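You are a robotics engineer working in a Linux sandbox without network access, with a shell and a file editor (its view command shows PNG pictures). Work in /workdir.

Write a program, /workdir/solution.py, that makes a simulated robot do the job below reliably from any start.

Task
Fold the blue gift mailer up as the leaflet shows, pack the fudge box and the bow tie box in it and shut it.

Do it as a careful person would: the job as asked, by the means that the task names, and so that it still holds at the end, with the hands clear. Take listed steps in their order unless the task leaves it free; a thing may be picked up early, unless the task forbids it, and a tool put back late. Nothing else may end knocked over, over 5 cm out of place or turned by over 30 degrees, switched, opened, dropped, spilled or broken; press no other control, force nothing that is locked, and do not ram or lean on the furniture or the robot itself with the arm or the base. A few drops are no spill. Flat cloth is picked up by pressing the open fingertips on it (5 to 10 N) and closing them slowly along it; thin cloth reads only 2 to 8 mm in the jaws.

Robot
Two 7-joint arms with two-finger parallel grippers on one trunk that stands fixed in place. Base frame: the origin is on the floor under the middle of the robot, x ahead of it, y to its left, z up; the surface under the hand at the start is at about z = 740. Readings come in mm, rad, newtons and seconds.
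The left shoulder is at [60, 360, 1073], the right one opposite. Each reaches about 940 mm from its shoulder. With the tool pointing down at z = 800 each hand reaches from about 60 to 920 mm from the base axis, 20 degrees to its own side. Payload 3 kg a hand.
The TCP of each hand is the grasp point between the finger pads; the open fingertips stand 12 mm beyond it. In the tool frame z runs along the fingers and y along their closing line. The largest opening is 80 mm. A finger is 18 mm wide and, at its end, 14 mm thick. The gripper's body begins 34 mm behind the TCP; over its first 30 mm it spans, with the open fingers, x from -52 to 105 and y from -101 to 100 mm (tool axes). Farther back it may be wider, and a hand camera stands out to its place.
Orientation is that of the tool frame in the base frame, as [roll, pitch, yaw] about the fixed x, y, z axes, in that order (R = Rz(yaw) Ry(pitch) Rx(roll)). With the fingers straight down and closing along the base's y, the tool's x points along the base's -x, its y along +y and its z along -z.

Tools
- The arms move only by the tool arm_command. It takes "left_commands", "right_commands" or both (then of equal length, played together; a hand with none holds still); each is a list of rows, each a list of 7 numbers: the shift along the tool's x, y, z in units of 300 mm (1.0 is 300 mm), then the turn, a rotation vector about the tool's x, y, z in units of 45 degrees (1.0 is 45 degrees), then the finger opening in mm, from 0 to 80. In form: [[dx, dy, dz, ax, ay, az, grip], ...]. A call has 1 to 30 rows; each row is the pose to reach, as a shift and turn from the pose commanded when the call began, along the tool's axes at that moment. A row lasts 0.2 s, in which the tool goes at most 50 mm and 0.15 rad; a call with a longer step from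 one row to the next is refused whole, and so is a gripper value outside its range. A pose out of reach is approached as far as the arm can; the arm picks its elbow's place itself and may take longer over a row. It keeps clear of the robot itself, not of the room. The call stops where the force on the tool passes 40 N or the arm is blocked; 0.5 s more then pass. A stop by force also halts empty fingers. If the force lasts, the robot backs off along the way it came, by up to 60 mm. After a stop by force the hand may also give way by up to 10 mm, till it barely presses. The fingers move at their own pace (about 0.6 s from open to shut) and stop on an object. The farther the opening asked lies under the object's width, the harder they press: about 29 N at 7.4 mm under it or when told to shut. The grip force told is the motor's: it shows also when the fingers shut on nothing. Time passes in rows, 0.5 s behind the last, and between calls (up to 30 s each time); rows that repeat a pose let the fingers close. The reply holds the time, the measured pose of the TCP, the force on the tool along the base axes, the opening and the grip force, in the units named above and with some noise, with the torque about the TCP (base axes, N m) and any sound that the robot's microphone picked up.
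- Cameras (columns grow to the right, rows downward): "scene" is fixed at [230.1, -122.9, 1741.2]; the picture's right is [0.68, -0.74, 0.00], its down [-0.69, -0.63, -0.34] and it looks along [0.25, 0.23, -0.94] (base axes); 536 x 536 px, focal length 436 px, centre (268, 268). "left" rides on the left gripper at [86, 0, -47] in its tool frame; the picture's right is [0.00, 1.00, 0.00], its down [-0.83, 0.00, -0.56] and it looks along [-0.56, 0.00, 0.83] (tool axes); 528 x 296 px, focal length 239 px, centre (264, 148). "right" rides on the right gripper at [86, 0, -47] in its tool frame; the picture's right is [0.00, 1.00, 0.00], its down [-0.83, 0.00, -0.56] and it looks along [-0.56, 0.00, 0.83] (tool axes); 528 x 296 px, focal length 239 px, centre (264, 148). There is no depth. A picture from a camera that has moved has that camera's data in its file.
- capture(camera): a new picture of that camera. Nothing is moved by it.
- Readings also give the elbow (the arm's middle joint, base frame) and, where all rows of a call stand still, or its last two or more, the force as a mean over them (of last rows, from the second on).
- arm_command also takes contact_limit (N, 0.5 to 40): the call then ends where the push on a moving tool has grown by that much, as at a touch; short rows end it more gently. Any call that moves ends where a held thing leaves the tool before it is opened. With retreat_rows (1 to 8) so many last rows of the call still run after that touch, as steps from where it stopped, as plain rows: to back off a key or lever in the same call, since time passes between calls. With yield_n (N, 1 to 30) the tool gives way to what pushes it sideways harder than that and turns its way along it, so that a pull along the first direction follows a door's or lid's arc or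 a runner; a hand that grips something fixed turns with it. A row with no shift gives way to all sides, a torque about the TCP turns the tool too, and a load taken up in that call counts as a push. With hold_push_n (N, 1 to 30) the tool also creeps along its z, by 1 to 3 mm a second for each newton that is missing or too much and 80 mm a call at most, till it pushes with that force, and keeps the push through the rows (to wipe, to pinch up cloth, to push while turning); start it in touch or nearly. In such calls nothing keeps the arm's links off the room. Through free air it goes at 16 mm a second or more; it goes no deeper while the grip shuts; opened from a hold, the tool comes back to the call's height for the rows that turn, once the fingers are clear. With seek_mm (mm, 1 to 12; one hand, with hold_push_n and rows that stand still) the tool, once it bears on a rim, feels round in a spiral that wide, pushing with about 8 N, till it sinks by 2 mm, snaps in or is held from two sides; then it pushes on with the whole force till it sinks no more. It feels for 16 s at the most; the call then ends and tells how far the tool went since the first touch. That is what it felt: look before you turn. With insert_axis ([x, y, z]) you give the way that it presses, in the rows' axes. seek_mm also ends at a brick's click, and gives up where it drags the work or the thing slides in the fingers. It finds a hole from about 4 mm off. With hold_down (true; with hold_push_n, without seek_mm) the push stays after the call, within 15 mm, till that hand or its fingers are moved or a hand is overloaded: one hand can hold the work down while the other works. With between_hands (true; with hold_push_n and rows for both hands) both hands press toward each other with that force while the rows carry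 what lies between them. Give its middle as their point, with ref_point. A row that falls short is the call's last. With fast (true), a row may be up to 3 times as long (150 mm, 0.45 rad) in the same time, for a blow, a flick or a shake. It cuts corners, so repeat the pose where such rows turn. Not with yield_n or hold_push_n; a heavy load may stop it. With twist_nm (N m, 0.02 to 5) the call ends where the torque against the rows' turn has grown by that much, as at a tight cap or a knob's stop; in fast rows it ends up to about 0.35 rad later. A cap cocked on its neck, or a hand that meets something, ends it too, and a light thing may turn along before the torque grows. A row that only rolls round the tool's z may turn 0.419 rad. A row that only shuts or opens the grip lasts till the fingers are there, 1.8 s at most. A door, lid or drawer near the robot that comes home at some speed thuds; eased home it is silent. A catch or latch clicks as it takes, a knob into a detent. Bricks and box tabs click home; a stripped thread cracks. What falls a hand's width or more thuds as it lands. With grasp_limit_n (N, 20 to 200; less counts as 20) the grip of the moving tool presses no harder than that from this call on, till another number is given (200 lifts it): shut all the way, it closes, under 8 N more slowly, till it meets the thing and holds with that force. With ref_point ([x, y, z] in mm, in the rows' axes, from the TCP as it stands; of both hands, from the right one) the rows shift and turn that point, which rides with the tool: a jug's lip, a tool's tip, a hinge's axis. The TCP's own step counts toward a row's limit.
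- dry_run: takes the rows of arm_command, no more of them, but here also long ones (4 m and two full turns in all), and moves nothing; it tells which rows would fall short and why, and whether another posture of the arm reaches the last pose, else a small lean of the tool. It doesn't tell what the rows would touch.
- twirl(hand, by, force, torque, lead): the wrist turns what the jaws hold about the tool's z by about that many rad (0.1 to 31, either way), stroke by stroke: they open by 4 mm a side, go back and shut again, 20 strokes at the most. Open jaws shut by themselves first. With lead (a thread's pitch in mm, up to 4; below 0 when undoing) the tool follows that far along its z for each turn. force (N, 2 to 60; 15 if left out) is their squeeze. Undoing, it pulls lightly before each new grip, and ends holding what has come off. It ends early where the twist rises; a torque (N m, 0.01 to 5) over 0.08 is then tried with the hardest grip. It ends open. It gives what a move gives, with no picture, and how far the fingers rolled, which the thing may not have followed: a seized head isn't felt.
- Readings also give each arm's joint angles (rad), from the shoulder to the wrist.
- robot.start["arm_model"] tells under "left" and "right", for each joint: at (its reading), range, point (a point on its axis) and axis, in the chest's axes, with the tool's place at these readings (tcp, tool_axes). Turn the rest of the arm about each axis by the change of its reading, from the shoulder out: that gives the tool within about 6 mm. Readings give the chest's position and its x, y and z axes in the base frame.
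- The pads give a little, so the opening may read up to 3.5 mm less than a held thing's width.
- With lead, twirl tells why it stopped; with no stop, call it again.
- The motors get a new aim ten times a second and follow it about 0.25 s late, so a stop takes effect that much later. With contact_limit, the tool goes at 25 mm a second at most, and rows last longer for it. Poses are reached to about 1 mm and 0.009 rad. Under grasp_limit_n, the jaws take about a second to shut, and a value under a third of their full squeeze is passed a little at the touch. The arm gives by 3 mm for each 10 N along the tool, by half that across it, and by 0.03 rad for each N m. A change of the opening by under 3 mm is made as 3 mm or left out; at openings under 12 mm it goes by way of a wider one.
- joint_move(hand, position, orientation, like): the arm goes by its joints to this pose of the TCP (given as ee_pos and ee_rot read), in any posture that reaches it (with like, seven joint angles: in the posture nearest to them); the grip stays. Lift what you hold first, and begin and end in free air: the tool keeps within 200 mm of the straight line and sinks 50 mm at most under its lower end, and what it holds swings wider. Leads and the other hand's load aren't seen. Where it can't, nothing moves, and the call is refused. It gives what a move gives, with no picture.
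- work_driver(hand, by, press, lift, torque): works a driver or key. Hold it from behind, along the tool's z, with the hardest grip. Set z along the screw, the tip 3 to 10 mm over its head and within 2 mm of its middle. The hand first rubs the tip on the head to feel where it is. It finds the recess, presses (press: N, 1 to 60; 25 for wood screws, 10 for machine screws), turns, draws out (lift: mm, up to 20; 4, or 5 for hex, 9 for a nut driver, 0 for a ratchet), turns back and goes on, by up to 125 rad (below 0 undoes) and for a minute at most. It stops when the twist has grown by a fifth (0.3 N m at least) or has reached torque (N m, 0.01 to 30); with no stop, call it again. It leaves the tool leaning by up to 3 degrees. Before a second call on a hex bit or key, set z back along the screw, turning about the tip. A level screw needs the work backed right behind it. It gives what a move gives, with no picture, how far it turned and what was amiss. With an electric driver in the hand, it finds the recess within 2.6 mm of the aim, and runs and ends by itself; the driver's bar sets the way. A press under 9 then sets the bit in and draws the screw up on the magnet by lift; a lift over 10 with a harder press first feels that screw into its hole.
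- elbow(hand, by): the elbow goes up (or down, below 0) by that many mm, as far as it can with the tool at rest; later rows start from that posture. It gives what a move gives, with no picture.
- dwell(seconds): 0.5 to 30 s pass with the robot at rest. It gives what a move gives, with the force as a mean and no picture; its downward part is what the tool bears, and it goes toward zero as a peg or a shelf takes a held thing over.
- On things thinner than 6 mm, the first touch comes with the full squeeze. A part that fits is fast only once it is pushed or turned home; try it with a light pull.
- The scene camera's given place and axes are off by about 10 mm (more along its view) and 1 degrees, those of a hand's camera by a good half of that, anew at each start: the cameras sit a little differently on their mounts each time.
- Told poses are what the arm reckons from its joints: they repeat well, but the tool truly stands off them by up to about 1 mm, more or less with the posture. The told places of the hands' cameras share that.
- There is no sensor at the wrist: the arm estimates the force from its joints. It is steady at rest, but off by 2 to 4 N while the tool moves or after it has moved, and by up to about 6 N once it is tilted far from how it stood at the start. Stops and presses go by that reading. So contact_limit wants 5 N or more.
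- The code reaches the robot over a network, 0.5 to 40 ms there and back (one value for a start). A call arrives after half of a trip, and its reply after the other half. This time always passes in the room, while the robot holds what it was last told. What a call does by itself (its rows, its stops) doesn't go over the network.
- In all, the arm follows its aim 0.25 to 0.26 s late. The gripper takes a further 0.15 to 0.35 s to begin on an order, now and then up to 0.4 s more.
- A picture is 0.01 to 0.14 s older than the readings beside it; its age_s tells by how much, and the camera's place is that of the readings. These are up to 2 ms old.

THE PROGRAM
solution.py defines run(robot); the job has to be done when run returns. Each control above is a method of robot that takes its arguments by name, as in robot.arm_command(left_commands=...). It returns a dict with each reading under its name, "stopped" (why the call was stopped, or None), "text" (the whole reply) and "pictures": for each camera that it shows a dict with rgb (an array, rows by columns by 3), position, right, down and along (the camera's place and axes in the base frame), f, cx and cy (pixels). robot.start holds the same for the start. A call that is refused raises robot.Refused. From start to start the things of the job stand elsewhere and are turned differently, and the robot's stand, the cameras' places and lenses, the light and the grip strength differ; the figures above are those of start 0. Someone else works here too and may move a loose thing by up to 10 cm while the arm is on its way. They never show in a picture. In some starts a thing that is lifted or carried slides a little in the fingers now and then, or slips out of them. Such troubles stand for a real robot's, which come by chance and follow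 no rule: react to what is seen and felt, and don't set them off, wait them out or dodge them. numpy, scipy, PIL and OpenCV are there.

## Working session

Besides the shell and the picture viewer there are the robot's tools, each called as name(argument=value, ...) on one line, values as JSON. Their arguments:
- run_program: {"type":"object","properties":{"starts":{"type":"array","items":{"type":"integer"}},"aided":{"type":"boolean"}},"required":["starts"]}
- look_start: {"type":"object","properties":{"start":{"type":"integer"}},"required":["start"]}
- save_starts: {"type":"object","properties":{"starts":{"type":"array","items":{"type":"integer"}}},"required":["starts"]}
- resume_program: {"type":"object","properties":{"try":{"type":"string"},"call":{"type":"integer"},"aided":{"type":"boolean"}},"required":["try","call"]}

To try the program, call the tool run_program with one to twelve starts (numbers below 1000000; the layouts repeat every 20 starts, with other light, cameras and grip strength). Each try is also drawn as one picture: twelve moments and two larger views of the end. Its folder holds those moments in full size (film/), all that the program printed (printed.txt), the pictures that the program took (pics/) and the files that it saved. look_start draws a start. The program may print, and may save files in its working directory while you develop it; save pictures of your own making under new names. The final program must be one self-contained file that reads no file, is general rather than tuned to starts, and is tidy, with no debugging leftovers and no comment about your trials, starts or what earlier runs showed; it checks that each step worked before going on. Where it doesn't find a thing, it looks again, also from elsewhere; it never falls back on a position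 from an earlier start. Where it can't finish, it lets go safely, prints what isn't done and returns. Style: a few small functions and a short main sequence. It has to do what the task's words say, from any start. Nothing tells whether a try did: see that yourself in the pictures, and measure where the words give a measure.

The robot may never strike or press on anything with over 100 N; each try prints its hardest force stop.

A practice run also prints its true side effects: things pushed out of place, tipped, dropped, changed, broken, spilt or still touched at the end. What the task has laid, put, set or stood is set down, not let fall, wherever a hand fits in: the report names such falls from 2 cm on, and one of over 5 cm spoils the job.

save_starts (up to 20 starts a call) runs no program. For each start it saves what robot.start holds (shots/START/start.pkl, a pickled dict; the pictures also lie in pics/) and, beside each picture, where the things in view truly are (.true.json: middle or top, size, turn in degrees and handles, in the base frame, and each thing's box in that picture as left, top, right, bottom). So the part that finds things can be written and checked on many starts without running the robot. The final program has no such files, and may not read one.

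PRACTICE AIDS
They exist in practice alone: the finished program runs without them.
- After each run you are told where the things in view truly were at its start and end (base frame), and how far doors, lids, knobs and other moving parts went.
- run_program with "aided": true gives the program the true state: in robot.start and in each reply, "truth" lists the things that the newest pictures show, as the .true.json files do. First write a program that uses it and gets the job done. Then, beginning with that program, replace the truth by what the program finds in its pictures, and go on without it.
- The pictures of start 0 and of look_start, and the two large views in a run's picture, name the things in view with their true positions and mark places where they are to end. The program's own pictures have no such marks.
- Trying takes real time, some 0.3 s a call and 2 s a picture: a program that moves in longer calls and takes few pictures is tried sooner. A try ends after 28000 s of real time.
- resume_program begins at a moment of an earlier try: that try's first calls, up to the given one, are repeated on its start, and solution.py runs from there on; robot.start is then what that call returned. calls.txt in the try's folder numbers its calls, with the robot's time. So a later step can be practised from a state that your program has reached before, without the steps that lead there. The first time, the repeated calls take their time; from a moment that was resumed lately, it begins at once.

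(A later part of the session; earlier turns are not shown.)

```bash
cd /workdir && cat final/c.py final/d.py
```

```text
# ---------------------------------------------------------------- pictures

COLOURS = {'blue': (0.40, 0.46), 'mat': (0.25, -0.07), 'wood': (-0.25, -0.33),
           'white': (0.02, 0.03), 'red': (-0.8, 0.0)}       # log G/R and log B/G
MOUNT_ERROR = {'scene': (10, 10, 20, 1, 1, 1), 'left': (6, 6, 10, 0.6, 0.6, 0.6),
               'right': (6, 6, 10, 0.6, 0.6, 0.6)}


def sort_colours(rgb):
    """A mask for each known colour, with the camera's colour cast taken out."""
    chroma = np.log((rgb[..., 1:] + 3) / (rgb[..., :2] + 3))
    known = np.float32(list(COLOURS.values()))
    for _ in range(3):
        nearest = np.square(chroma[..., None, :] - known).sum(-1).argmin(-1)
        masks = {name: nearest == i for i, name in enumerate(COLOURS)}
        casts = [np.median(chroma[masks[name]], 0) - COLOURS[name]
                 for name in ('blue', 'mat', 'wood') if masks[name].sum() > 2000]
        chroma -= np.mean(casts, 0) if casts else 0
    return masks


def morph(mask, kind, size):
    return cv2.morphologyEx(np.uint8(mask), kind, cv2.getStructuringElement(cv2.MORPH_ELLIPSE, (size, size)))


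class View:
    """A picture, sorted by colour, with the outline of the blue card against the table."""

    def __init__(self, camera, picture):
        self.camera, self.picture = camera, picture
        self.rgb = cv2.GaussianBlur(np.float32(picture['rgb']), (0, 0), 0.7)
        self.masks = sort_colours(self.rgb)
        self.table = self.masks['mat'] | self.masks['wood']
        self.outline, self.outward = self.find_outline()

    def find_outline(self):
        blue = morph(morph(self.masks['blue'], cv2.MORPH_CLOSE, 5), cv2.MORPH_OPEN, 3)
        contours = cv2.findContours(blue, cv2.RETR_EXTERNAL, cv2.CHAIN_APPROX_NONE)[0]
        points = np.vstack([np.zeros((0, 2), int)] + [c[::2, 0] for c in contours if len(c) > 40])
        slope = np.dstack(np.gradient(cv2.GaussianBlur(np.float32(blue), (0, 0), 2))[::-1])
        outward = -slope[points[:, 1], points[:, 0]]
        outward /= np.linalg.norm(outward, axis=1, keepdims=True) + 1e-9
        lines = points[:, None] + outward[:, None] * np.arange(-2.75, 5, 0.5)[:, None]
        keep = self.at(self.table, lines[:, -4:]).all(1) & self.at(self.masks['blue'], lines[:, :3]).all(1)
        light = cv2.GaussianBlur(np.float32(self.picture['rgb']) ** 2.2, (0, 0), 0.7)
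        green, blue = (map_coordinates(light[..., i], lines[keep].T[::-1], order=1).T for i in (1, 2))
        excess = blue - green * (blue[:, -4:].sum(1) / (green[:, -4:].sum(1) + 1))[:, None]
        share = np.clip(excess[:, 3:-4] / np.maximum(excess[:, 1:3].mean(1), 1)[:, None], 0, 1)
        return points[keep] + outward[keep] * (share.sum(1) / 2 - 1.5)[:, None], outward[keep]

    @staticmethod
    def at(image, pixels):
        """The image's values at those pixels, and zero outside it."""
        u, v = np.moveaxis(np.rint(pixels).astype(int) + 1, -1, 0)
        return np.pad(image, 1)[v.clip(0, image.shape[0] + 1), u.clip(0, image.shape[1] + 1)]

    def stand(self, mount):
        """The camera's place and axes, corrected for how it sits on its mount."""
        axes = np.transpose([self.picture[key] for key in ('right', 'down', 'along')])
        return self.picture['position'] + axes @ mount[:3], axes @ turn(mount[3:], 1)

    def project(self, points, mount):
        position, axes = self.stand(mount)
        rays = (points - position) @ axes
        centre = self.picture['cx'] - 0.5, self.picture['cy'] - 0.5
        return self.picture['f'] * rays[..., :2] / np.maximum(rays[..., 2:], 20) + centre

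    def card_corners(self, faces, mount):
        """The corners of the panels' near faces in the picture."""
        position = self.stand(mount)[0]
        return self.project(np.vstack([corners + HALF_CARD * Z
                                       for corners, normal in faces]), mount)

    def match(self, faces, mount):
        """For each outline point: the ends of the model's nearest outer edge, and how far off it is."""
        corners = self.card_corners(faces, mount)
        rings = np.split(np.arange(len(corners)), np.cumsum([len(c) for c, _ in faces])[:-1])
        rings = [ring if cv2.contourArea(np.float32(corners[ring]), True) > 0 else ring[::-1] for ring in rings]
        covered = np.zeros(self.table.shape, np.uint8)
        for ring in rings:
            cv2.fillPoly(covered, [np.int32(corners[ring] * 16)], 1, shift=4)
        ends = np.vstack([np.c_[ring, np.roll(ring, -1)] for ring in rings]).repeat(40, 0)
        a, b = corners[ends.T]
        spots = a + (b - a) * np.resize(np.linspace(0.01, 0.99, 40), len(a))[:, None]
        normals = edge_normals(a, b)
        outer = self.at(covered, spots + 2 * normals) == 0
        tree = cKDTree(np.c_[spots, 5 * normals][outer])
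        distance, index = tree.query(np.c_[self.outline, 5 * self.outward])
        return ends[outer][index], distance

    def offsets(self, faces, mount, ends):
        a, b = self.card_corners(faces, mount)[ends.T]
        return ((self.outline - a) * edge_normals(a, b)).sum(1)


def edge_normals(a, b):
    along = (b - a) / (np.linalg.norm(b - a, axis=1, keepdims=True) + 1e-9)
    return np.c_[along[:, 1], -along[:, 0]]


def fit_mailer(views, guess, slack, mounts, calibrate=False):
    """Fit the mailer's place and hinges, and if asked the cameras' mounts, to the outlines.

    slack tells how far hinges may be from the guess. Gives the mailer, the mounts and the
    share of the outlines that the fit leaves unexplained.
    """
    start = np.r_[guess.place, list(guess.angles.values()), np.concatenate([mounts[c] for c in MOUNT_ERROR])]
    spread = np.r_[40, 40, 15, [slack.get(name, 0) for name in PANELS],
                   calibrate * np.concatenate(list(MOUNT_ERROR.values()))]
    basis = np.diag(spread)[spread > 0]

    def unpack(state):
        place, angles, rest = np.split(start + state @ basis, [3, 3 + len(PANELS)])
        return Mailer(place, dict(zip(PANELS, angles))), dict(zip(MOUNT_ERROR, rest.reshape(-1, 6)))

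    def offsets(state, matches):
        mailer, mounts = unpack(state)
        faces = mailer.faces()
        return np.concatenate([view.offsets(faces, mounts[view.camera], ends)
                               for view, (ends, _) in zip(views, matches)])

    state = np.zeros(len(basis))
    for reach in (20, 15, 10, 8, 6, 4, 3, 2, 1.5, 1, 1, 1):
        mailer, mounts = unpack(state)
        matches = [view.match(mailer.faces(), mounts[view.camera]) for view in views]
        distance = np.concatenate([far for _, far in matches])
        now = offsets(state, matches)
        slope = np.array([(offsets(state + 1e-3 * step, matches) - now) / 1e-3 for step in np.eye(len(state))])
        weight = (distance < 4 + 2.5 * reach) / (reach ** 2 + now ** 2) / 3
        state -= np.linalg.solve(slope * weight @ slope.T + np.eye(len(state)), slope * weight @ now + state)
    unexplained = (distance > 6.5) | (np.abs(now) > 2.5)
    return (*unpack(state), unexplained.mean() if len(now) > 60 else 1.0)


def search_mailer(views, angles, mounts):
    """The place on a coarse grid at which the mailer covers the most blue and the least table."""
    grid = np.mgrid[280:760:14, -320:320:14, 0:1].reshape(3, -1).T
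    best = []
    for yaw in range(-96, 97, 8):
        points = Mailer((0, 0, yaw), angles).samples() + grid[:, None]
        score = sum(view.at(np.int8(view.masks['blue']) - view.table,
                            view.project(points, mounts[view.camera])).sum(1) for view in views)
        best.append((score.max(), *grid[score.argmax(), :2], yaw))
    return Mailer(max(best)[1:], angles)


Box = namedtuple('Box', 'name length width height colour colour_width')
FUDGE = Box('fudge box', 110, 45, 18, 'white', 34)
BOW_TIE = Box('bow tie box', 100, 50, 18, 'red', 50)
PLAN = np.mgrid[150:820:2.5, -680:680:2.5, 0:1][..., 0].transpose(1, 2, 0)


def patches(view, mount, colour, height):
    """The borders of the patches of one colour, laid on a level plane."""
    plan = view.at(view.masks[colour], view.project(PLAN + (TABLE + height) * Z, mount))
    plan = morph(morph(plan, cv2.MORPH_CLOSE, 7), cv2.MORPH_OPEN, 5)
    contours = cv2.findContours(plan, cv2.RETR_EXTERNAL, cv2.CHAIN_APPROX_SIMPLE)[0]
    return [np.float32(PLAN[c[:, 0, 1], c[:, 0, 0], :2]) for c in contours]


def spot_box(views, mounts, box):
    """The frame, x along its length, of a box that stands free, or None."""
    ring = np.clip([(*cs(a), 1) for a in range(0, 360, 10)], -0.7, 0.7) / 0.7
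    ring *= (box.length / 2 + 18, box.width / 2 + 22, box.height)
    found = []
    for view in views:
        for border in patches(view, mounts[view.camera], box.colour, 0.75 * box.height):
            centre, size, yaw = cv2.minAreaRect(border)
            spot = Frame(*centre, yaw + 90 * (size[0] < size[1]))
            miss = abs(max(size) - box.length) + abs(min(size) - box.colour_width)
            around = view.at(view.table | view.masks['blue'], view.project(spot.world(ring), mounts[view.camera]))
            if miss < 28 and around.mean() > 0.8:
                found.append((miss + 12 * (view.camera == 'scene'), *spot.place))
    return Frame(*min(found)[1:]) if found else None


# ---------------------------------------------------------------- looking

class Job:
    """The arms, the cameras and what is known of the mailer."""

    def __init__(self, robot):
        self.robot, self.arms = robot, Arms(robot)
        self.mounts = {camera: np.zeros(6) for camera in MOUNT_ERROR}
        self.views, self.mailer, self.bench = [], None, None

    def capture(self, *cameras):
        self.views = [View(camera, self.robot.capture(camera=camera)['pictures'][camera]) for camera in cameras]
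        return self.views

    def overlook(self, centre, hands, spin=50):
        """Aim the hands' cameras at a place from above."""
        spot, x = Frame(*centre[:2]), np.interp(spin, (0, 50, 100), (-100, -70, 20))
        self.arms.move({hand: [spot.pose((x, 150 * SIDE[hand], 255), tool(-spin * SIDE[hand]), 80)]
                        for hand in hands}, hold=1)
        self.arms.sync(*hands)

    def survey(self):
        """Find the flat blank and calibrate the cameras on it from several sides."""
        self.views = [View(*item) for item in self.robot.start['pictures'].items()]
        for _ in range(4):
            centre = search_mailer(self.views, {}, self.mounts).samples().mean(0)
            views = []
            for spin in (0, 100, 50):
                self.overlook(centre, HANDS, spin)
                views += self.capture(*HANDS)
            self.views = views[-2:] + self.capture('scene')
            guess = search_mailer(self.views, {}, self.mounts)
            mailer, mounts, misfit = fit_mailer(views + self.views[-1:], guess, {}, self.mounts, calibrate=True)
            if misfit < 0.08:
                self.mailer, self.mounts = mailer, mounts
                return
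        raise Stuck('the flat mailer is not to be seen')

    def locate(self, folds):
        """Fit the mailer to the newest pictures, with and without the folds just tried."""
        slack = {**{name: 3 if abs(angle) > 3 else 0.5 for name, angle in self.mailer.angles.items()},
                 **dict.fromkeys(folds, 12)}
        guesses = [Mailer(self.mailer.place, {**self.mailer.angles, **folds})] + [self.mailer] * bool(folds)
        fits = [fit_mailer(self.views, guess, slack, self.mounts) for guess in guesses]
        if min(fit[2] for fit in fits) > 0.15:
            fits += [fit_mailer(self.views, search_mailer(self.views, guess.angles, self.mounts), slack, self.mounts)
                     for guess in guesses]
        mailer, _, misfit = min(fits, key=lambda fit: fit[2])
        if misfit < 0.3:
            self.mailer = mailer
        return misfit < 0.3

    def look(self, hands=HANDS, folds=None):
        """See anew how the mailer lies, from other sides too if need be."""
        for spin in (50, 90, 20):
            self.overlook(self.mailer.samples().mean(0), hands, spin)
            self.capture('scene', *hands)
            if self.locate(folds or {}):
                return self.mailer
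        raise Stuck('the mailer is not to be seen as it should be')

    def find(self, box):
        """Where a box stands: in the newest pictures, or else from further out on either side."""
        lookouts = [(hand, self.bench.world((x, y * SIDE[hand], 0))) for x, y in ((0, 380), (80, 220))
                    for hand in HANDS]
        while (spot := spot_box(self.views, self.mounts, box)) is None:
            if not lookouts:
                raise Stuck(f'the {box.name} is not to be seen')
            hand, place = lookouts.pop(0)
            self.arms.go(hand, [Frame(*place[:2]).pose((-80, 0, 270), tool(), 80)], hold=1)
            self.capture('scene', hand)
        return spot

    def stage(self, hand, R=tool(), swivel=55, x=-20):
        """Take a hand beside the mailer and turn it there for what comes next."""
        self.arms.posture(hand, self.bench.pose((x, 290 * SIDE[hand], 210), R, self.arms.aim[hand].grip), swivel)

    def release(self, hand, opening=0):
        self.arms.let_go(hand, opening)
        self.stage(hand)


# ---------------------------------------------------------------- holding

def pin(job, hand, point, R, grip, force, edge=9, above=105):
    """Press the mailer down at a point, with an edge of the fingertips."""
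    def at(height):
        return job.mailer.pose(point + height * Z, R, grip, (edge, 0, 0))

    job.arms.go(hand, [at(above)], speed=35)
    job.arms.bend_wrist(hand)
    job.arms.approach(hand, [at(11)])
    zero = job.arms.load(hand)
    job.arms.go(hand, [at(-3)], speed=3.5)
    job.arms.bear(hand, force, zero)


def pin_from_left(job, x, y, grip, force):
    R = tool(-90, lean_y=23)
    job.stage('left', R, 65, x / 2)
    pin(job, 'left', (x, y, 3), R, grip, force)


def pin_rim(job, hand):
    """Hold the tray down by the top of a side wall, clear of the lid's way."""
    s = SIDE[hand]
    R = tool(90 * s, lean_y=75 * s)
    job.stage(hand, R, 0)
    job.arms.go(hand, [job.mailer.pose((-8, 150 * s, 105), R, 44)], speed=30)
    pin(job, hand, (-8, 91.3 * s, 66), R, 44, 14, edge=-9, above=14)


def pinch(job, hand):
    if not 1.5 < job.arms.grip(hand, 0) < 6:
        raise Stuck('the fingers did not close on the card')


def hold_card(job, hand, way, force):
    """Come down over the edge of an upright panel, pinch it and press it down."""
    job.arms.go(hand, way[:-1])
    job.arms.approach(hand, way[-1:], speed=20)
    pinch(job, hand)
    job.arms.bear(hand, force, job.arms.load(hand), step=3)


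def hold_front(job, hand, angle, y=40, lean=28):
    s, (cos, sin) = SIDE[hand], cs(angle)
    R = turn(Y, angle - 90) @ tool(-90 * s, lean_y=lean * s)
    job.stage(hand, R, 55 + lean / 2)
    hold_card(job, hand, [job.mailer.pose((-FLOOR_X - 43 * cos, y * s, HALF_CARD + 43 * sin), R, 50, (0, 0, back))
                          for back in (100, 0)], 9)


def hold_flap(job, hand, angle):
    s, (cos, sin) = SIDE[hand], cs(angle)
    R = tool(-90 * s, lean_y=25 * s)
    job.stage(hand, R, 55, 60)
    way = [job.mailer.pose((FLOOR_X + 207 * cos, 35 * s, HALF_CARD + 207 * sin), turn(Y, 90 - angle) @ R, 60,
                           (0, 0, back)) for back in (58, 0)]
    hold_card(job, hand, [job.mailer.pose((70, 190 * s, 290), R, 60)] + way, 10)


def drop_flap(job, hand):
    job.arms.let_go(hand, 50, back=58)
    job.arms.go(hand, [job.mailer.pose((70, 200 * SIDE[hand], 290), tool(-90 * SIDE[hand]), 50)])
    job.stage(hand)


# ---------------------------------------------------------------- making room

def choose_bench(job):
    """The place to fold at: square to the robot and near it, or turned to the right arm if far off."""
    mat = [border for view in job.views for border in patches(view, job.mounts[view.camera], 'mat', 0)
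           if cv2.contourArea(border) > 1500]
    x = job.mailer.place[0]
    x = max(np.clip(x, 425, 450), min(border[:, 0].min() for border in mat) + 60 if mat else x)
    far = np.clip((x - 450) / 85, 0, 1.2)
    return Frame(x, -65 * far, -14 * far)


def way_to_bench(job):
    return [Mailer(place) for place in np.linspace(job.mailer.place, job.bench.place, 9)]


def lower(job, hand, pose):
    """Go down to a pose or until something is touched, and tell how far above it the hand is."""
    job.arms.send(job.arms.rows({hand: [pose]}, 5, 0.14), contact_limit=8)
    job.arms.sync(hand)
    return job.arms.aim[hand].p[2] - pose.p[2]


def pick_up(job, box):
    """Take a box across its width with the nearer hand, and tell that hand."""
    spot = job.find(box)
    hand = 'left' if job.bench.local(spot.origin)[1] > 0 else 'right'

    def over(height):
        middle = -60 * SIDE[hand] - spot.place[2]
        return spot.pose((0, 0, height), tool(180 * round(middle / 180)), 80)

    for _ in range(4):
        job.arms.go(hand, [over(250), over(140)], hold=1)
        job.capture('scene', hand)
        spot = job.find(box)
        if np.linalg.norm(job.arms.aim[hand].p - over(140).p) < 25:
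            break
    else:
        raise Stuck(f'the {box.name} does not stay in one place')
    job.arms.approach(hand, [over(110), over(box.height + 10)])
    if lower(job, hand, over(box.height - GRIP_DEPTH)) > 4:
        raise Stuck(f'the fingers came down on the {box.name}')
    if abs(job.arms.grip(hand, box.width - 6) - box.width + 1) > 3.5:
        raise Stuck(f'the fingers did not close on the {box.name}')
    job.arms.shift(hand, 15 * Z, speed=8, carrying=True)
    return hand


def set_aside(job, box):
    """Move a box outward if it is in the way of the blank or of the hands."""
    spot = job.find(box)
    s = np.sign(job.bench.local(spot.origin)[1])
    swept = [s * corners[:, 1] + 15 for mailer in way_to_bench(job) for corners, _ in mailer.faces()]
    worked = s * job.bench.world([(x, s * WORK_ROOM, 0) for x in (-100, 100)])[:, 1]
    limit = np.concatenate(swept + [worked]).max()
    if s * spot.origin[1] - np.abs(spot.R[1, :2]) @ (box.length, box.width) / 2 < limit:
        hand = pick_up(job, box)
        park = Frame(job.bench.origin[0] + 20, s * (limit + box.width / 2 + 12))
        grip = job.arms.aim[hand].grip
        job.arms.go(hand, [park.pose((0, 0, box.height - GRIP_DEPTH + 15), tool(), grip)], speed=20, carrying=True)
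        lower(job, hand, park.pose((0, 0, box.height - GRIP_DEPTH), tool(), grip))
        job.arms.grip(hand, 80)
        job.arms.shift(hand, 150 * Z)
        job.look()


def slide_blank(job):
    """Take the blank between the hands by its front ears and slide it to the bench."""
    def sides(frames, y, z):
        return {hand: [frame.pose((-80, y * s, z), tool(-90 * s), 0, (-9, 0, 0)) for frame in frames]
                for hand, s in SIDE.items()}

    start = job.mailer
    job.arms.move(sides([start], 152, 130), hold=1)
    job.capture('scene', *HANDS)
    if not job.locate({}) or np.abs(job.mailer.place - start.place).max() > 5:
        raise Stuck('the mailer has moved')
    job.arms.move(sides([start], 152, 12), speed=25)
    job.arms.sync(*HANDS)
    job.arms.move(sides([start], 152, -0.5), speed=4)
    job.arms.move(sides([start], 137.3, -0.5), speed=2.5)
    job.arms.move(sides([start], 137.3, 3), speed=2)
    job.arms.move(sides(way_to_bench(job), 137.3, 3), speed=8, rate=0.04)
    job.arms.move(sides([job.bench], 137.3, 1), speed=2)
    job.arms.move(sides([job.bench], 150, 2), speed=3)
    job.arms.move(sides([job.bench], 155, 120))


def on_bench(job):
    return (np.abs(job.mailer.place - job.bench.place) < (12, 15, 3)).all()


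def make_room(job):
    for hand in HANDS:
        job.stage(hand)
    for box in (FUDGE, BOW_TIE):
        set_aside(job, box)
    if not on_bench(job):
        slide_blank(job)
```

```bash
cd /workdir && cat final/e.py final/f.py
```

```text
# ---------------------------------------------------------------- front and back walls

def pad_poses(mailer, hinge, outward, spin=0):
    """Poses of the open hand by its outer pad's distance from a hinge, its height and its lean."""
    def pose(reach, height, lean=15):
        R = turn(np.cross(Z, outward), lean) @ tool(spin)
        return mailer.finger((*hinge, 0) + reach * outward + height * Z, R, 80, outward)
    return pose


def on_face(radius, angle, lean=15):
    """Where the pad's end is when it lies on the outer face of a panel at that angle."""
    cos, sin = cs(angle)
    return radius * cos + HALF_CARD * sin, radius * sin + HALF_CARD * (1 - cos), lean


def under_edge(length, angle, depth, lean=15):
    """Where the pad's end is when a panel's edge rides that far up the leaning pad."""
    if angle > 90 - lean:
        return on_face(length - depth, angle, lean)
    (reach, height, _), (cos, sin) = on_face(length, angle), cs(lean)
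    return reach - depth * sin, max(height - depth * cos, 14 * sin + 2), lean


def on_wing(mailer, wing=68, lid=0, back=0, front=0, radius=24, grip=0):
    """The pose that pinches the right wing with the hinges at those angles."""
    cos, sin = cs(wing)
    pose = mailer.pose((186, -LID_Y - radius * cos, HALF_CARD + radius * sin), tool(0, 33, wing - 90), grip)
    for hinge_x, angle in ((FLOOR_X + WALL, lid), (FLOOR_X, back), (-FLOOR_X, front)):
        pose = mailer.swung(pose, hinge_x, -angle)
    return pose


def take_wing(job):
    """Lift the right wing off the table by friction on its edge, stand it up and pinch it."""
    arms, mailer = job.arms, job.mailer
    pad = pad_poses(mailer, (186, -LID_Y), -Y)
    job.stage('right', x=100)
    pin_from_left(job, 186, 70, 60, 22)
    arms.approach('right', [pad(WING + 8, 90, 3.5), pad(WING + 8, 12, 3.5)])
    arms.go('right', [pad(WING + 8, -2, 3.5)], speed=3)
    table = (arms.pose('right').p - pad(WING + 8, 1, 3.5).p)[2]
    edge = [pad((WING - 6.5) * cos, table + (WING - 2.9) * sin, 3.5) for cos, sin in map(cs, range(0, 46, 3))]
    arms.go('right', [pad(WING + 8, table, 3.5), edge[0]], speed=2)
    arms.go('right', edge[1:], speed=6, hold=8)
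    arms.go('right', edge[-3:-7:-2] + [pad(WING + 8, 24, 3.5)], speed=8)
    arms.go('right', [pad(WING + 6, 5)] + [pad(*under_edge(WING, a, 12)) for a in np.linspace(20, 68, 8)], speed=6)
    reach, height, _ = on_face(24, 68)
    arms.go('right', [mailer.finger((186, -LID_Y - reach, height), tool(0, 33, -22), grip, -Y)
                      for grip in (80, 60, 40, 25, 14, 6)] + [on_wing(mailer)], speed=8, rate=0.1)
    pinch(job, 'right')
    arms.let_go('left', back=140)


def crease_walls(job):
    """Crease both walls' hinges with the wing as a handle, so that their edges stand off the table."""
    arms, mailer = job.arms, job.mailer
    take_wing(job)
    pin(job, 'left', (-82, 35, 3), tool(0, -12), 76, 18)
    arms.go('right', [on_wing(mailer, front=a, back=min(0.45 * a, 7), lid=min(0.25 * a, 3))
                      for a in range(3, 40, 3)], speed=15, hold=10)
    arms.go('right', [on_wing(mailer, front=a) for a in (35, 30, 25, 20)], speed=20)
    arms.let_go('left', back=50)
    arms.go('right', [on_wing(mailer, front=a) for a in (12, 8, 4, 0)], speed=15)
    pin(job, 'left', (15, 40, 3), tool(), 76, 14, edge=0, above=57)
    arms.go('right', [on_wing(mailer, back=a, lid=min(0.4 * a, 6)) for a in range(4, 57, 4)], speed=12)
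    arms.go('right', [on_wing(mailer, a, 6, 56) for a in range(62, -7, -6)], speed=12, rate=0.1)
    arms.wait(3)
    arms.go('right', [on_wing(mailer, 5, back=a) for a in (50, 44, 38)], speed=20)
    arms.grip('right', 30)
    arms.go('right', [on_wing(mailer, 5, back=38, radius=75, grip=30)], speed=20)
    arms.shift('right', mailer.R @ (-30, -60, 100))
    job.stage('right', x=100)
    arms.let_go('left')


def raise_back(job):
    """Lift the flap's edge and swing the back wall far over, with the lid as its lever."""
    pin_from_left(job, 0, 178, 76, 16)
    arms, length = job.arms, WALL + LID + FLAP
    pad = pad_poses(job.look(['right']), (FLOOR_X, 10), X, 90)
    arms.approach('right', [pad(length - 10, 190), pad(length - 10, 80)])
    arms.go('right', [pad(*under_edge(length, a, 18)) for a in range(27, 76, 3)], speed=15)
    arms.go('right', [pad(*on_face(210, a, np.interp(a, (75, 120), (15, 0)))) for a in [*range(80, 145, 4), 147]],
            speed=20)
    arms.wait(SET_SECONDS)
    arms.shift('right', 170 * Z)
    job.release('left')


def raise_front(job):
    """Get the fingers' flanks under the front wall's edge and push it far over."""
    pin_from_left(job, 0, 178, 76, 16)
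    arms, mailer = job.arms, job.mailer

    def flank(reach, height, lean=15):
        return mailer.pose((-FLOOR_X - reach, 0, max(height, 6.7)), tool(0, -lean), 40, (-9, 0, 0))

    arms.go('right', [flank(WALL + 8, 150)])
    arms.bend_wrist('right')
    arms.approach('right', [flank(WALL + 8, 26)])
    arms.go('right', [flank(WALL + 4, 7)], speed=5)
    arms.go('right', [flank(*under_edge(WALL, a, 10)) for a in np.linspace(14, 75, 10)]
            + [flank(*on_face(52, a)) for a in range(90, 141, 10)], speed=7)
    arms.go('right', [flank(*on_face(52, 144))], speed=3)
    arms.wait(SET_SECONDS)
    arms.go('right', [flank(*on_face(52, a)) for a in (125, 100, 80)] + [flank(28, 55), flank(38, 130)], speed=25)
    job.release('left')


# ---------------------------------------------------------------- ears

def poker(job, hand):
    """Turn a hand to reach in from its side, and give the pose that puts its far finger at a point."""
    R = tool(90 * SIDE[hand], lean_y=60 * SIDE[hand])
    job.stage(hand, R, 0)
    return lambda x, y, z, grip=80: job.mailer.finger((x, y * SIDE[hand], z), R, grip, X, 6, 6)


def behind_tab(angle, radius):
    """The middle of a finger behind an ear or wing: how far inward of its panel, and out from its hinge."""
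    cos, sin = cs(angle)
    return radius * sin - 9.5 * cos, radius * cos + 9.5 * sin


def fold_ears(job, hand):
    """Push in the front ear and then the back ear on one side."""
    hold_front(job, OTHER[hand], 83)
    job.look([hand])
    arms, poke = job.arms, poker(job, hand)

    def ear(end, angle, radius, z, grip=80):
        (inward, out), (cos, sin) = behind_tab(angle, radius), cs(82.5)
        return poke(end * (FLOOR_X + (z * cos - inward) / sin), EAR_Y + out, z, grip)

    def back_ear(angle, grip=4):
        return ear(1, angle, np.interp(angle, (50, 120), (38, 28)), 26, grip)

    arms.approach(hand, [poke(-82, 185, 70), poke(-82, 128, 28)], speed=25)
    arms.go(hand, [ear(-1, a, np.interp(a, (60, 130), (38, 28)), 28) for a in [*range(0, 131, 10), 135]], speed=8)
    arms.wait(SET_SECONDS)
    arms.go(hand, [ear(-1, a, 30, 28) for a in (110, 80)]
            + [poke(-30, 165, 40), poke(88, 165, 40), poke(88, 128, 26)], speed=25)
    arms.go(hand, [back_ear(a, np.interp(a, (20, 90), (80, 34))) for a in range(0, 91, 10)]
            + [back_ear(100, grip) for grip in (26, 18, 10, 4)], speed=6, hold=2)
    arms.go(hand, [back_ear(a) for a in (110, 120, 130, 135)], speed=8)
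    arms.wait(SET_SECONDS)
    arms.go(hand, [back_ear(110), back_ear(80), poke(20, 170, 50, 4)], speed=30)
    job.stage(hand)
    job.release(OTHER[hand], 40)


def straighten_back(job):
    """Push the back wall, which folding its ears has leaned out, forward again by the flap."""
    hold_front(job, 'left', 81)
    mailer = job.look(['right'])

    def flank(angle, radius=210):
        reach, height, _ = on_face(radius, angle)
        return mailer.pose((FLOOR_X + reach, -40, height), tool(), 40, (9, 0, 0))

    start = min(mailer.angles['back'] - 8, 62)
    job.arms.approach('right', [mailer.pose((170, -170, 260), tool(), 40), flank(start, 250), flank(start)], 45)
    job.arms.go('right', [flank(a) for a in (66, 76, 86, 70)], speed=25)
    job.arms.go('right', [flank(68, 270)])
    job.release('left', 40)


# ---------------------------------------------------------------- side walls

def crease_sides(job):
    """Squeeze both side edges between the hands and lift them, so that they stand off the table."""
    pads = {hand: pad_poses(job.mailer, (0, (BLANK_Y - 60) * s), s * Y) for hand, s in SIDE.items()}

    def both(path, **pace):
        job.arms.move({hand: [pad(*spot, 3.5) for spot in path] for hand, pad in pads.items()}, **pace)

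    for hand in HANDS:
        job.stage(hand)
    both([(68, 70), (68, 10)], speed=25)
    job.arms.sync(*HANDS)
    both([(68, 0)], speed=4)
    both([(58, -0.5)], speed=2)
    both([(60 * cos + 1.2 * sin - 2, 60 * sin) for cos, sin in map(cs, range(3, 49, 3))], speed=4, hold=8)
    both([(68, 45), (68, 90)], speed=15)


def raise_side(job, hand):
    """Ramp a side's edge up until its three panels stand upright."""
    arms, pad = job.arms, pad_poses(job.mailer, (-12, FLOOR_Y * SIDE[hand]), SIDE[hand] * Y)
    arms.go(hand, [pad(145, 90, 28)])
    arms.approach(hand, [pad(138, 9, 28)], speed=15)
    arms.go(hand, [pad(*under_edge(124, a, np.interp(a, (7, 30), (9, 16)), np.interp(a, (45, 90), (28, 15))))
                   for a in [*range(7, 26, 3), *range(28, 71, 4), *range(75, 103, 5)]], speed=10)
    arms.wait(2)
    arms.go(hand, [pad(95, 100), pad(110, 150)])


ROLL_X = -18
ROLL_WAY = np.array([(190, 85, 240, 56), (140, 112, 196, 62), (88, 118, 138, 48), (62, 104, 108, 40),
                     (54, 87, 96, 42), (54, 62, 95.5, 36), (62, 42, 95.5, 28),
                     (72, 33, 95.5, 26)])       # y and z of the inner finger, then of the outer


def straddle(mailer, s, inner_y, inner_z, outer_y, outer_z):
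    """The pose with one finger on the liner and the other behind the outer wall."""
    grip = np.sqrt((outer_y - inner_y) ** 2 + (inner_z - outer_z) ** 2 - 36) - 6
    lean = np.degrees(np.arctan2(inner_z - outer_z, outer_y - inner_y) - np.arctan2(6, grip + 6))
    return mailer.finger((ROLL_X, s * inner_y, inner_z), tool(lean_y=s * lean), min(grip, 80), -s * Y, 6, 6)


def roll_liner(job, hand, midway=None):
    """Curl the liner over the ears into the tray and clamp the double wall."""
    arms, mailer, s = job.arms, job.mailer, SIDE[hand]
    way = [straddle(mailer, s, *spot) for a, b in zip(ROLL_WAY, ROLL_WAY[1:]) for spot in np.linspace(a, b, 4)[1:]]
    arms.approach(hand, [straddle(mailer, s, *ROLL_WAY[0] + (0, up, 0, up)) for up in (65, 0)])
    arms.go(hand, way[:6], speed=15, rate=0.08)
    arms.go(hand, way[6:12], speed=8, rate=0.08)
    if midway:
        midway()
    for leg in (way[12:15], way[15:18], way[18:]):
        arms.go(hand, leg, speed=8, rate=0.08)
    arms.go(hand, [mailer.pose((ROLL_X, 88.5 * s, 28), tool(), 15)], speed=3, hold=2)
    arms.go(hand, [mailer.pose((ROLL_X, 89.8 * s, 27), tool(), 6.7)], speed=3, hold=3)


def press_home(job, hand):
    """Press and rock on the clamped wall until its tabs click, then let go with both hands."""
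    arms, before = job.arms, job.arms.clicks
    arms.push(hand, 26, [0] * 12)
    for force in (26, 26, 28, 28, 30):
        if arms.clicks - before < 2:
            arms.push(hand, force, [1, 2, 3, 2, 1, 0, -1, -2, -3, -2, -1, 0, 0, 0])
    if arms.clicks == before:
        raise Stuck('the tabs did not click')
    job.release(hand, 20)
    job.release(OTHER[hand], 40)


def swing_held(job, hand, hinge_x, angle):
    """Swing the wall that a hand holds about its hinge."""
    start = job.arms.aim[hand]
    job.arms.go(hand, [job.mailer.swung(start, hinge_x, a) for a in np.linspace(0, angle, 7)[1:]], speed=12)


def fold_first_side(job):
    """The ears only fit under the rim with both walls upright, so the left hand rights each in turn."""
    hold_flap(job, 'left', 76.5)
    job.look(['right'])
    job.stage('right')
    raise_side(job, 'right')
    roll_liner(job, 'right', lambda: swing_held(job, 'left', FLOOR_X, -16.5))
    drop_flap(job, 'left')
    hold_front(job, 'left', 81)
    swing_held(job, 'left', -FLOOR_X, 10)
    press_home(job, 'right')


def fold_second_side(job):
    hold_front(job, 'right', 88)
    job.look(['left'])
    job.stage('left')
    raise_side(job, 'left')
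    roll_liner(job, 'left')
    press_home(job, 'left')


# ---------------------------------------------------------------- wings and flap

LID_HINGE = np.array([57.0, 0.0, 64.4])


def toward(angle):
    """The direction that leans that far from upright toward the front."""
    cos, sin = cs(angle)
    return np.array([-sin, 0.0, cos])


def on_lid(lid, radius):
    return LID_HINGE + radius * toward(lid) + HALF_CARD * toward(lid - 90)


def fold_wing(job, hand):
    hold_front(job, OTHER[hand], 88.5, y=24, lean=8)
    job.look([hand])
    arms, poke = job.arms, poker(job, hand)

    def wing(angle):
        inward, out = behind_tab(angle, np.interp(angle, (50, 120), (40, 30)))
        return poke(59 - inward, LID_Y + out, 116)

    arms.approach(hand, [poke(78, 175, 125), poke(78, 122, 116)])
    arms.go(hand, [wing(a) for a in range(0, 141, 10)], speed=8)
    arms.wait(SET_SECONDS)
    arms.go(hand, [wing(110), wing(80), poke(25, 175, 125)], speed=30)
    job.stage(hand)
    job.release(OTHER[hand], 40)


def fold_flap(job):
    """Pinch the flap and fold it while bending the lid back, out of the way for packing."""
    pin_rim(job, 'left')
    arms, mailer = job.arms, job.look(['right'])

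    def flap(lid, fold, radius=19, grip=0):
        point = LID_HINGE - 22 * Y + LID * toward(lid) + radius * toward(lid + fold)
        return mailer.pose(point, tool(90, -lid - fold), grip)

    arms.go('right', [flap(-1, 0, 85, 50)])
    arms.approach('right', [flap(-1, 0, grip=50)], speed=20)
    pinch(job, 'right')
    arms.go('right', [flap(*angles) for angles in ((-8, 0), (-16, 0), (-24, 5), (-30, 15), (-36, 30), (-45, 45),
                                                  (-55, 60), (-65, 75), (-75, 90), (-85, 103), (-95, 116))],
            speed=8, rate=0.06)
    arms.wait(SET_SECONDS)
    arms.grip('right', 30)
    arms.go('right', [flap(-75, 95, 40, 60), flap(-55, 72, 85, 60)], speed=20)
    arms.shift('right', 50 * Z)
    job.release('left')


# ---------------------------------------------------------------- packing and shutting

def pack(job, box, level):
    """Lay a box lengthwise in the tray, as low as the palm can go over the walls."""
    for hand in HANDS:
        job.stage(hand)
    hand = pick_up(job, box)
    arms, s = job.arms, SIDE[hand]
    R, grip = tool(-90 * s, -7), arms.aim[hand].grip
    depth = max(level + box.height - GRIP_DEPTH + 3, 27)
    arms.go(hand, [job.mailer.pose((PACK_X, 220 * s, 30), tool(-90 * s), grip)], speed=20, rate=0.1, carrying=True)
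    arms.go(hand, [job.mailer.pose((PACK_X, y * s, 95), R, grip) for y in (170, 0)], speed=18, carrying=True)
    if lower(job, hand, job.mailer.pose((PACK_X, 0, depth), R, grip)) > 20:
        raise Stuck(f'the {box.name} does not go into the tray')
    arms.grip(hand, box.width + 8)
    arms.shift(hand, 40 * Z, speed=10)
    arms.shift(hand, 170 * Z)


def packed(job, box, level):
    """Whether the box's top shows inside the tray."""
    inside = job.mailer.world(np.mgrid[-50:51:5, -80:81:5, 0:1].reshape(3, -1).T + (level + box.height) * Z)
    seen = [view.at(view.masks[box.colour], view.project(inside, job.mounts[view.camera])) for view in job.views]
    return sorted(25 * spots.sum() for spots in seen)[-2] > 0.25 * box.length * box.width


def lower_lid(job):
    """Push the lid forward from behind until its wings are well inside."""
    pin_rim(job, 'left')
    arms, mailer = job.arms, job.look(['right'])

    def behind(lid, off=(0, 0, 0)):
        lean = np.interp(lid, (0, 60), (20, 0))
        point = on_lid(lid, 94) if lid > -lean else on_lid(lid, LID) - 15 * toward(-lean)
        return mailer.pose(point - 10 * Y + off, tool(0, lean), 50, (9, 0, 0))

    start = mailer.angles['lid']
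    arms.approach('right', [behind(start, (20, -120, 130)), behind(start, (40, 0, 100)), behind(start, (24, 0, 0))])
    arms.go('right', [behind(a) for a in np.linspace(start, 78, 16)], speed=10)
    arms.wait(3)
    arms.go('right', [behind(a) for a in (60, 45, 30)] + [behind(30, (0, 0, 70))], speed=25)
    job.release('left')


def shut_lid(job):
    """Cup the lid's front edge to tuck the flap in behind the front wall, then press the lid home."""
    pin_rim(job, 'left')
    arms, mailer = job.arms, job.look(['right'])

    def cup(lid, fold, up=0, grip=48):
        front = LID_HINGE + LID * toward(lid) + 30 * toward(lid + fold) + HALF_CARD * toward(lid + fold - 90)
        depth = (on_lid(lid, 0) - front) @ toward(lid - 90)
        lean = lid - np.degrees(np.arccos(depth / grip))
        return mailer.finger(front - 18 * Y + up * Z, tool(90, -lean), grip, -X)

    lid, fold = min(mailer.angles['lid'], 48), mailer.angles['flap']
    arms.approach('right', [cup(lid, fold, 50), cup(lid, fold, 6)])
    arms.go('right', [cup(*angles) for angles in ((50, 80), (52, 100), (54, 117), (61, 116), (68, 111))],
            speed=5, rate=0.05)
    arms.go('right', [mailer.finger(on_lid(lid, 72) - 18 * Y, tool(90, -lean), 60, X)
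                      for lid, lean in ((74, 10), (82, 2), (87, -4), (92.3, -4))], speed=4, rate=0.05)
    arms.wait(SET_SECONDS)
    arms.shift('right', 120 * Z, speed=20)
    job.release('left')


# ---------------------------------------------------------------- the job

Step = namedtuple('Step', 'name action args folds tolerance check', defaults=((), {}, 14, None))


def side_folds(side):
    folds = {f'{side} {part}': 89 for part in ('wall', 'rim', 'liner', 'front ear', 'back ear')}
    return {**folds, 'front': 88, 'back': 88}


STEPS = [
    Step('lay the blank straight', make_room, check=on_bench),
    Step('crease the front and back walls', crease_walls, (), {'front': 18, 'back': 28, 'right wing': 16}, 10),
    Step('fold the back wall up', raise_back, (), {'back': 76}),
    Step('fold the front wall up', raise_front, (), {'front': 81}),
    Step('fold the right ears in', fold_ears, ('right',), {'right front ear': 80, 'right back ear': 75, 'back': 66}),
    Step('fold the left ears in', fold_ears, ('left',), {'left front ear': 80, 'left back ear': 75, 'back': 65}),
    Step('crease the sides', crease_sides, (), {'left liner': 13, 'right liner': 13}, 6),
    Step('straighten the back wall', straighten_back, (), {'back': 77}, 6),
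    Step('fold and lock the right side', fold_first_side, (), side_folds('right')),
    Step('fold and lock the left side', fold_second_side, (), side_folds('left')),
    Step('fold the left wing', fold_wing, ('left',), {'left wing': 85}),
    Step('fold the right wing', fold_wing, ('right',), {'right wing': 85}),
    Step('fold the flap', fold_flap, (), {'lid': -55, 'flap': 64}),
    Step('pack the fudge box', pack, (FUDGE, 3), check=packed),
    Step('pack the bow tie box', pack, (BOW_TIE, 3 + FUDGE.height), check=packed),
    Step('lower the lid', lower_lid, (), {'lid': 39}),
    Step('shut the lid', shut_lid, (), {'lid': 90, 'flap': 89}),
]


def worked(job, step):
    if step.check:
        return step.check(job, *step.args)
    return all(abs(job.mailer.angles[name] - angle) < step.tolerance for name, angle in step.folds.items())


def clear_hands(job):
    """Let go of whatever the hands hold and take them up, as far as that can be done."""
    for hand in reversed(HANDS):
        try:
            job.arms.sync(hand)
            job.arms.let_go(hand, min(job.arms.pose(hand).grip + 15, 80))
            if job.bench:
                job.stage(hand)
        except (Stuck, job.robot.Refused) as why:
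            print(f'The {hand} hand is hindered: {why}')


def carry_out(job, step):
    """Do a step and look at the result, up to three times."""
    for _ in range(3):
        try:
            step.action(job, *step.args)
        except (Stuck, job.robot.Refused) as why:
            print(f'Trouble while trying to {step.name}: {why}')
            clear_hands(job)
        job.look(folds=step.folds)
        if worked(job, step):
            return
    raise Stuck(f'could not {step.name}')


def run(robot):
    job, steps = Job(robot), list(STEPS)
    try:
        job.survey()
        job.bench = choose_bench(job)
        while steps:
            carry_out(job, steps[0])
            steps.pop(0)
        print('The mailer is folded, packed and shut.')
    except (Stuck, robot.Refused) as why:
        clear_hands(job)
        print(f'Stopped: {why}. Not done: ' + ', '.join(step.name for step in steps) + '.')
```

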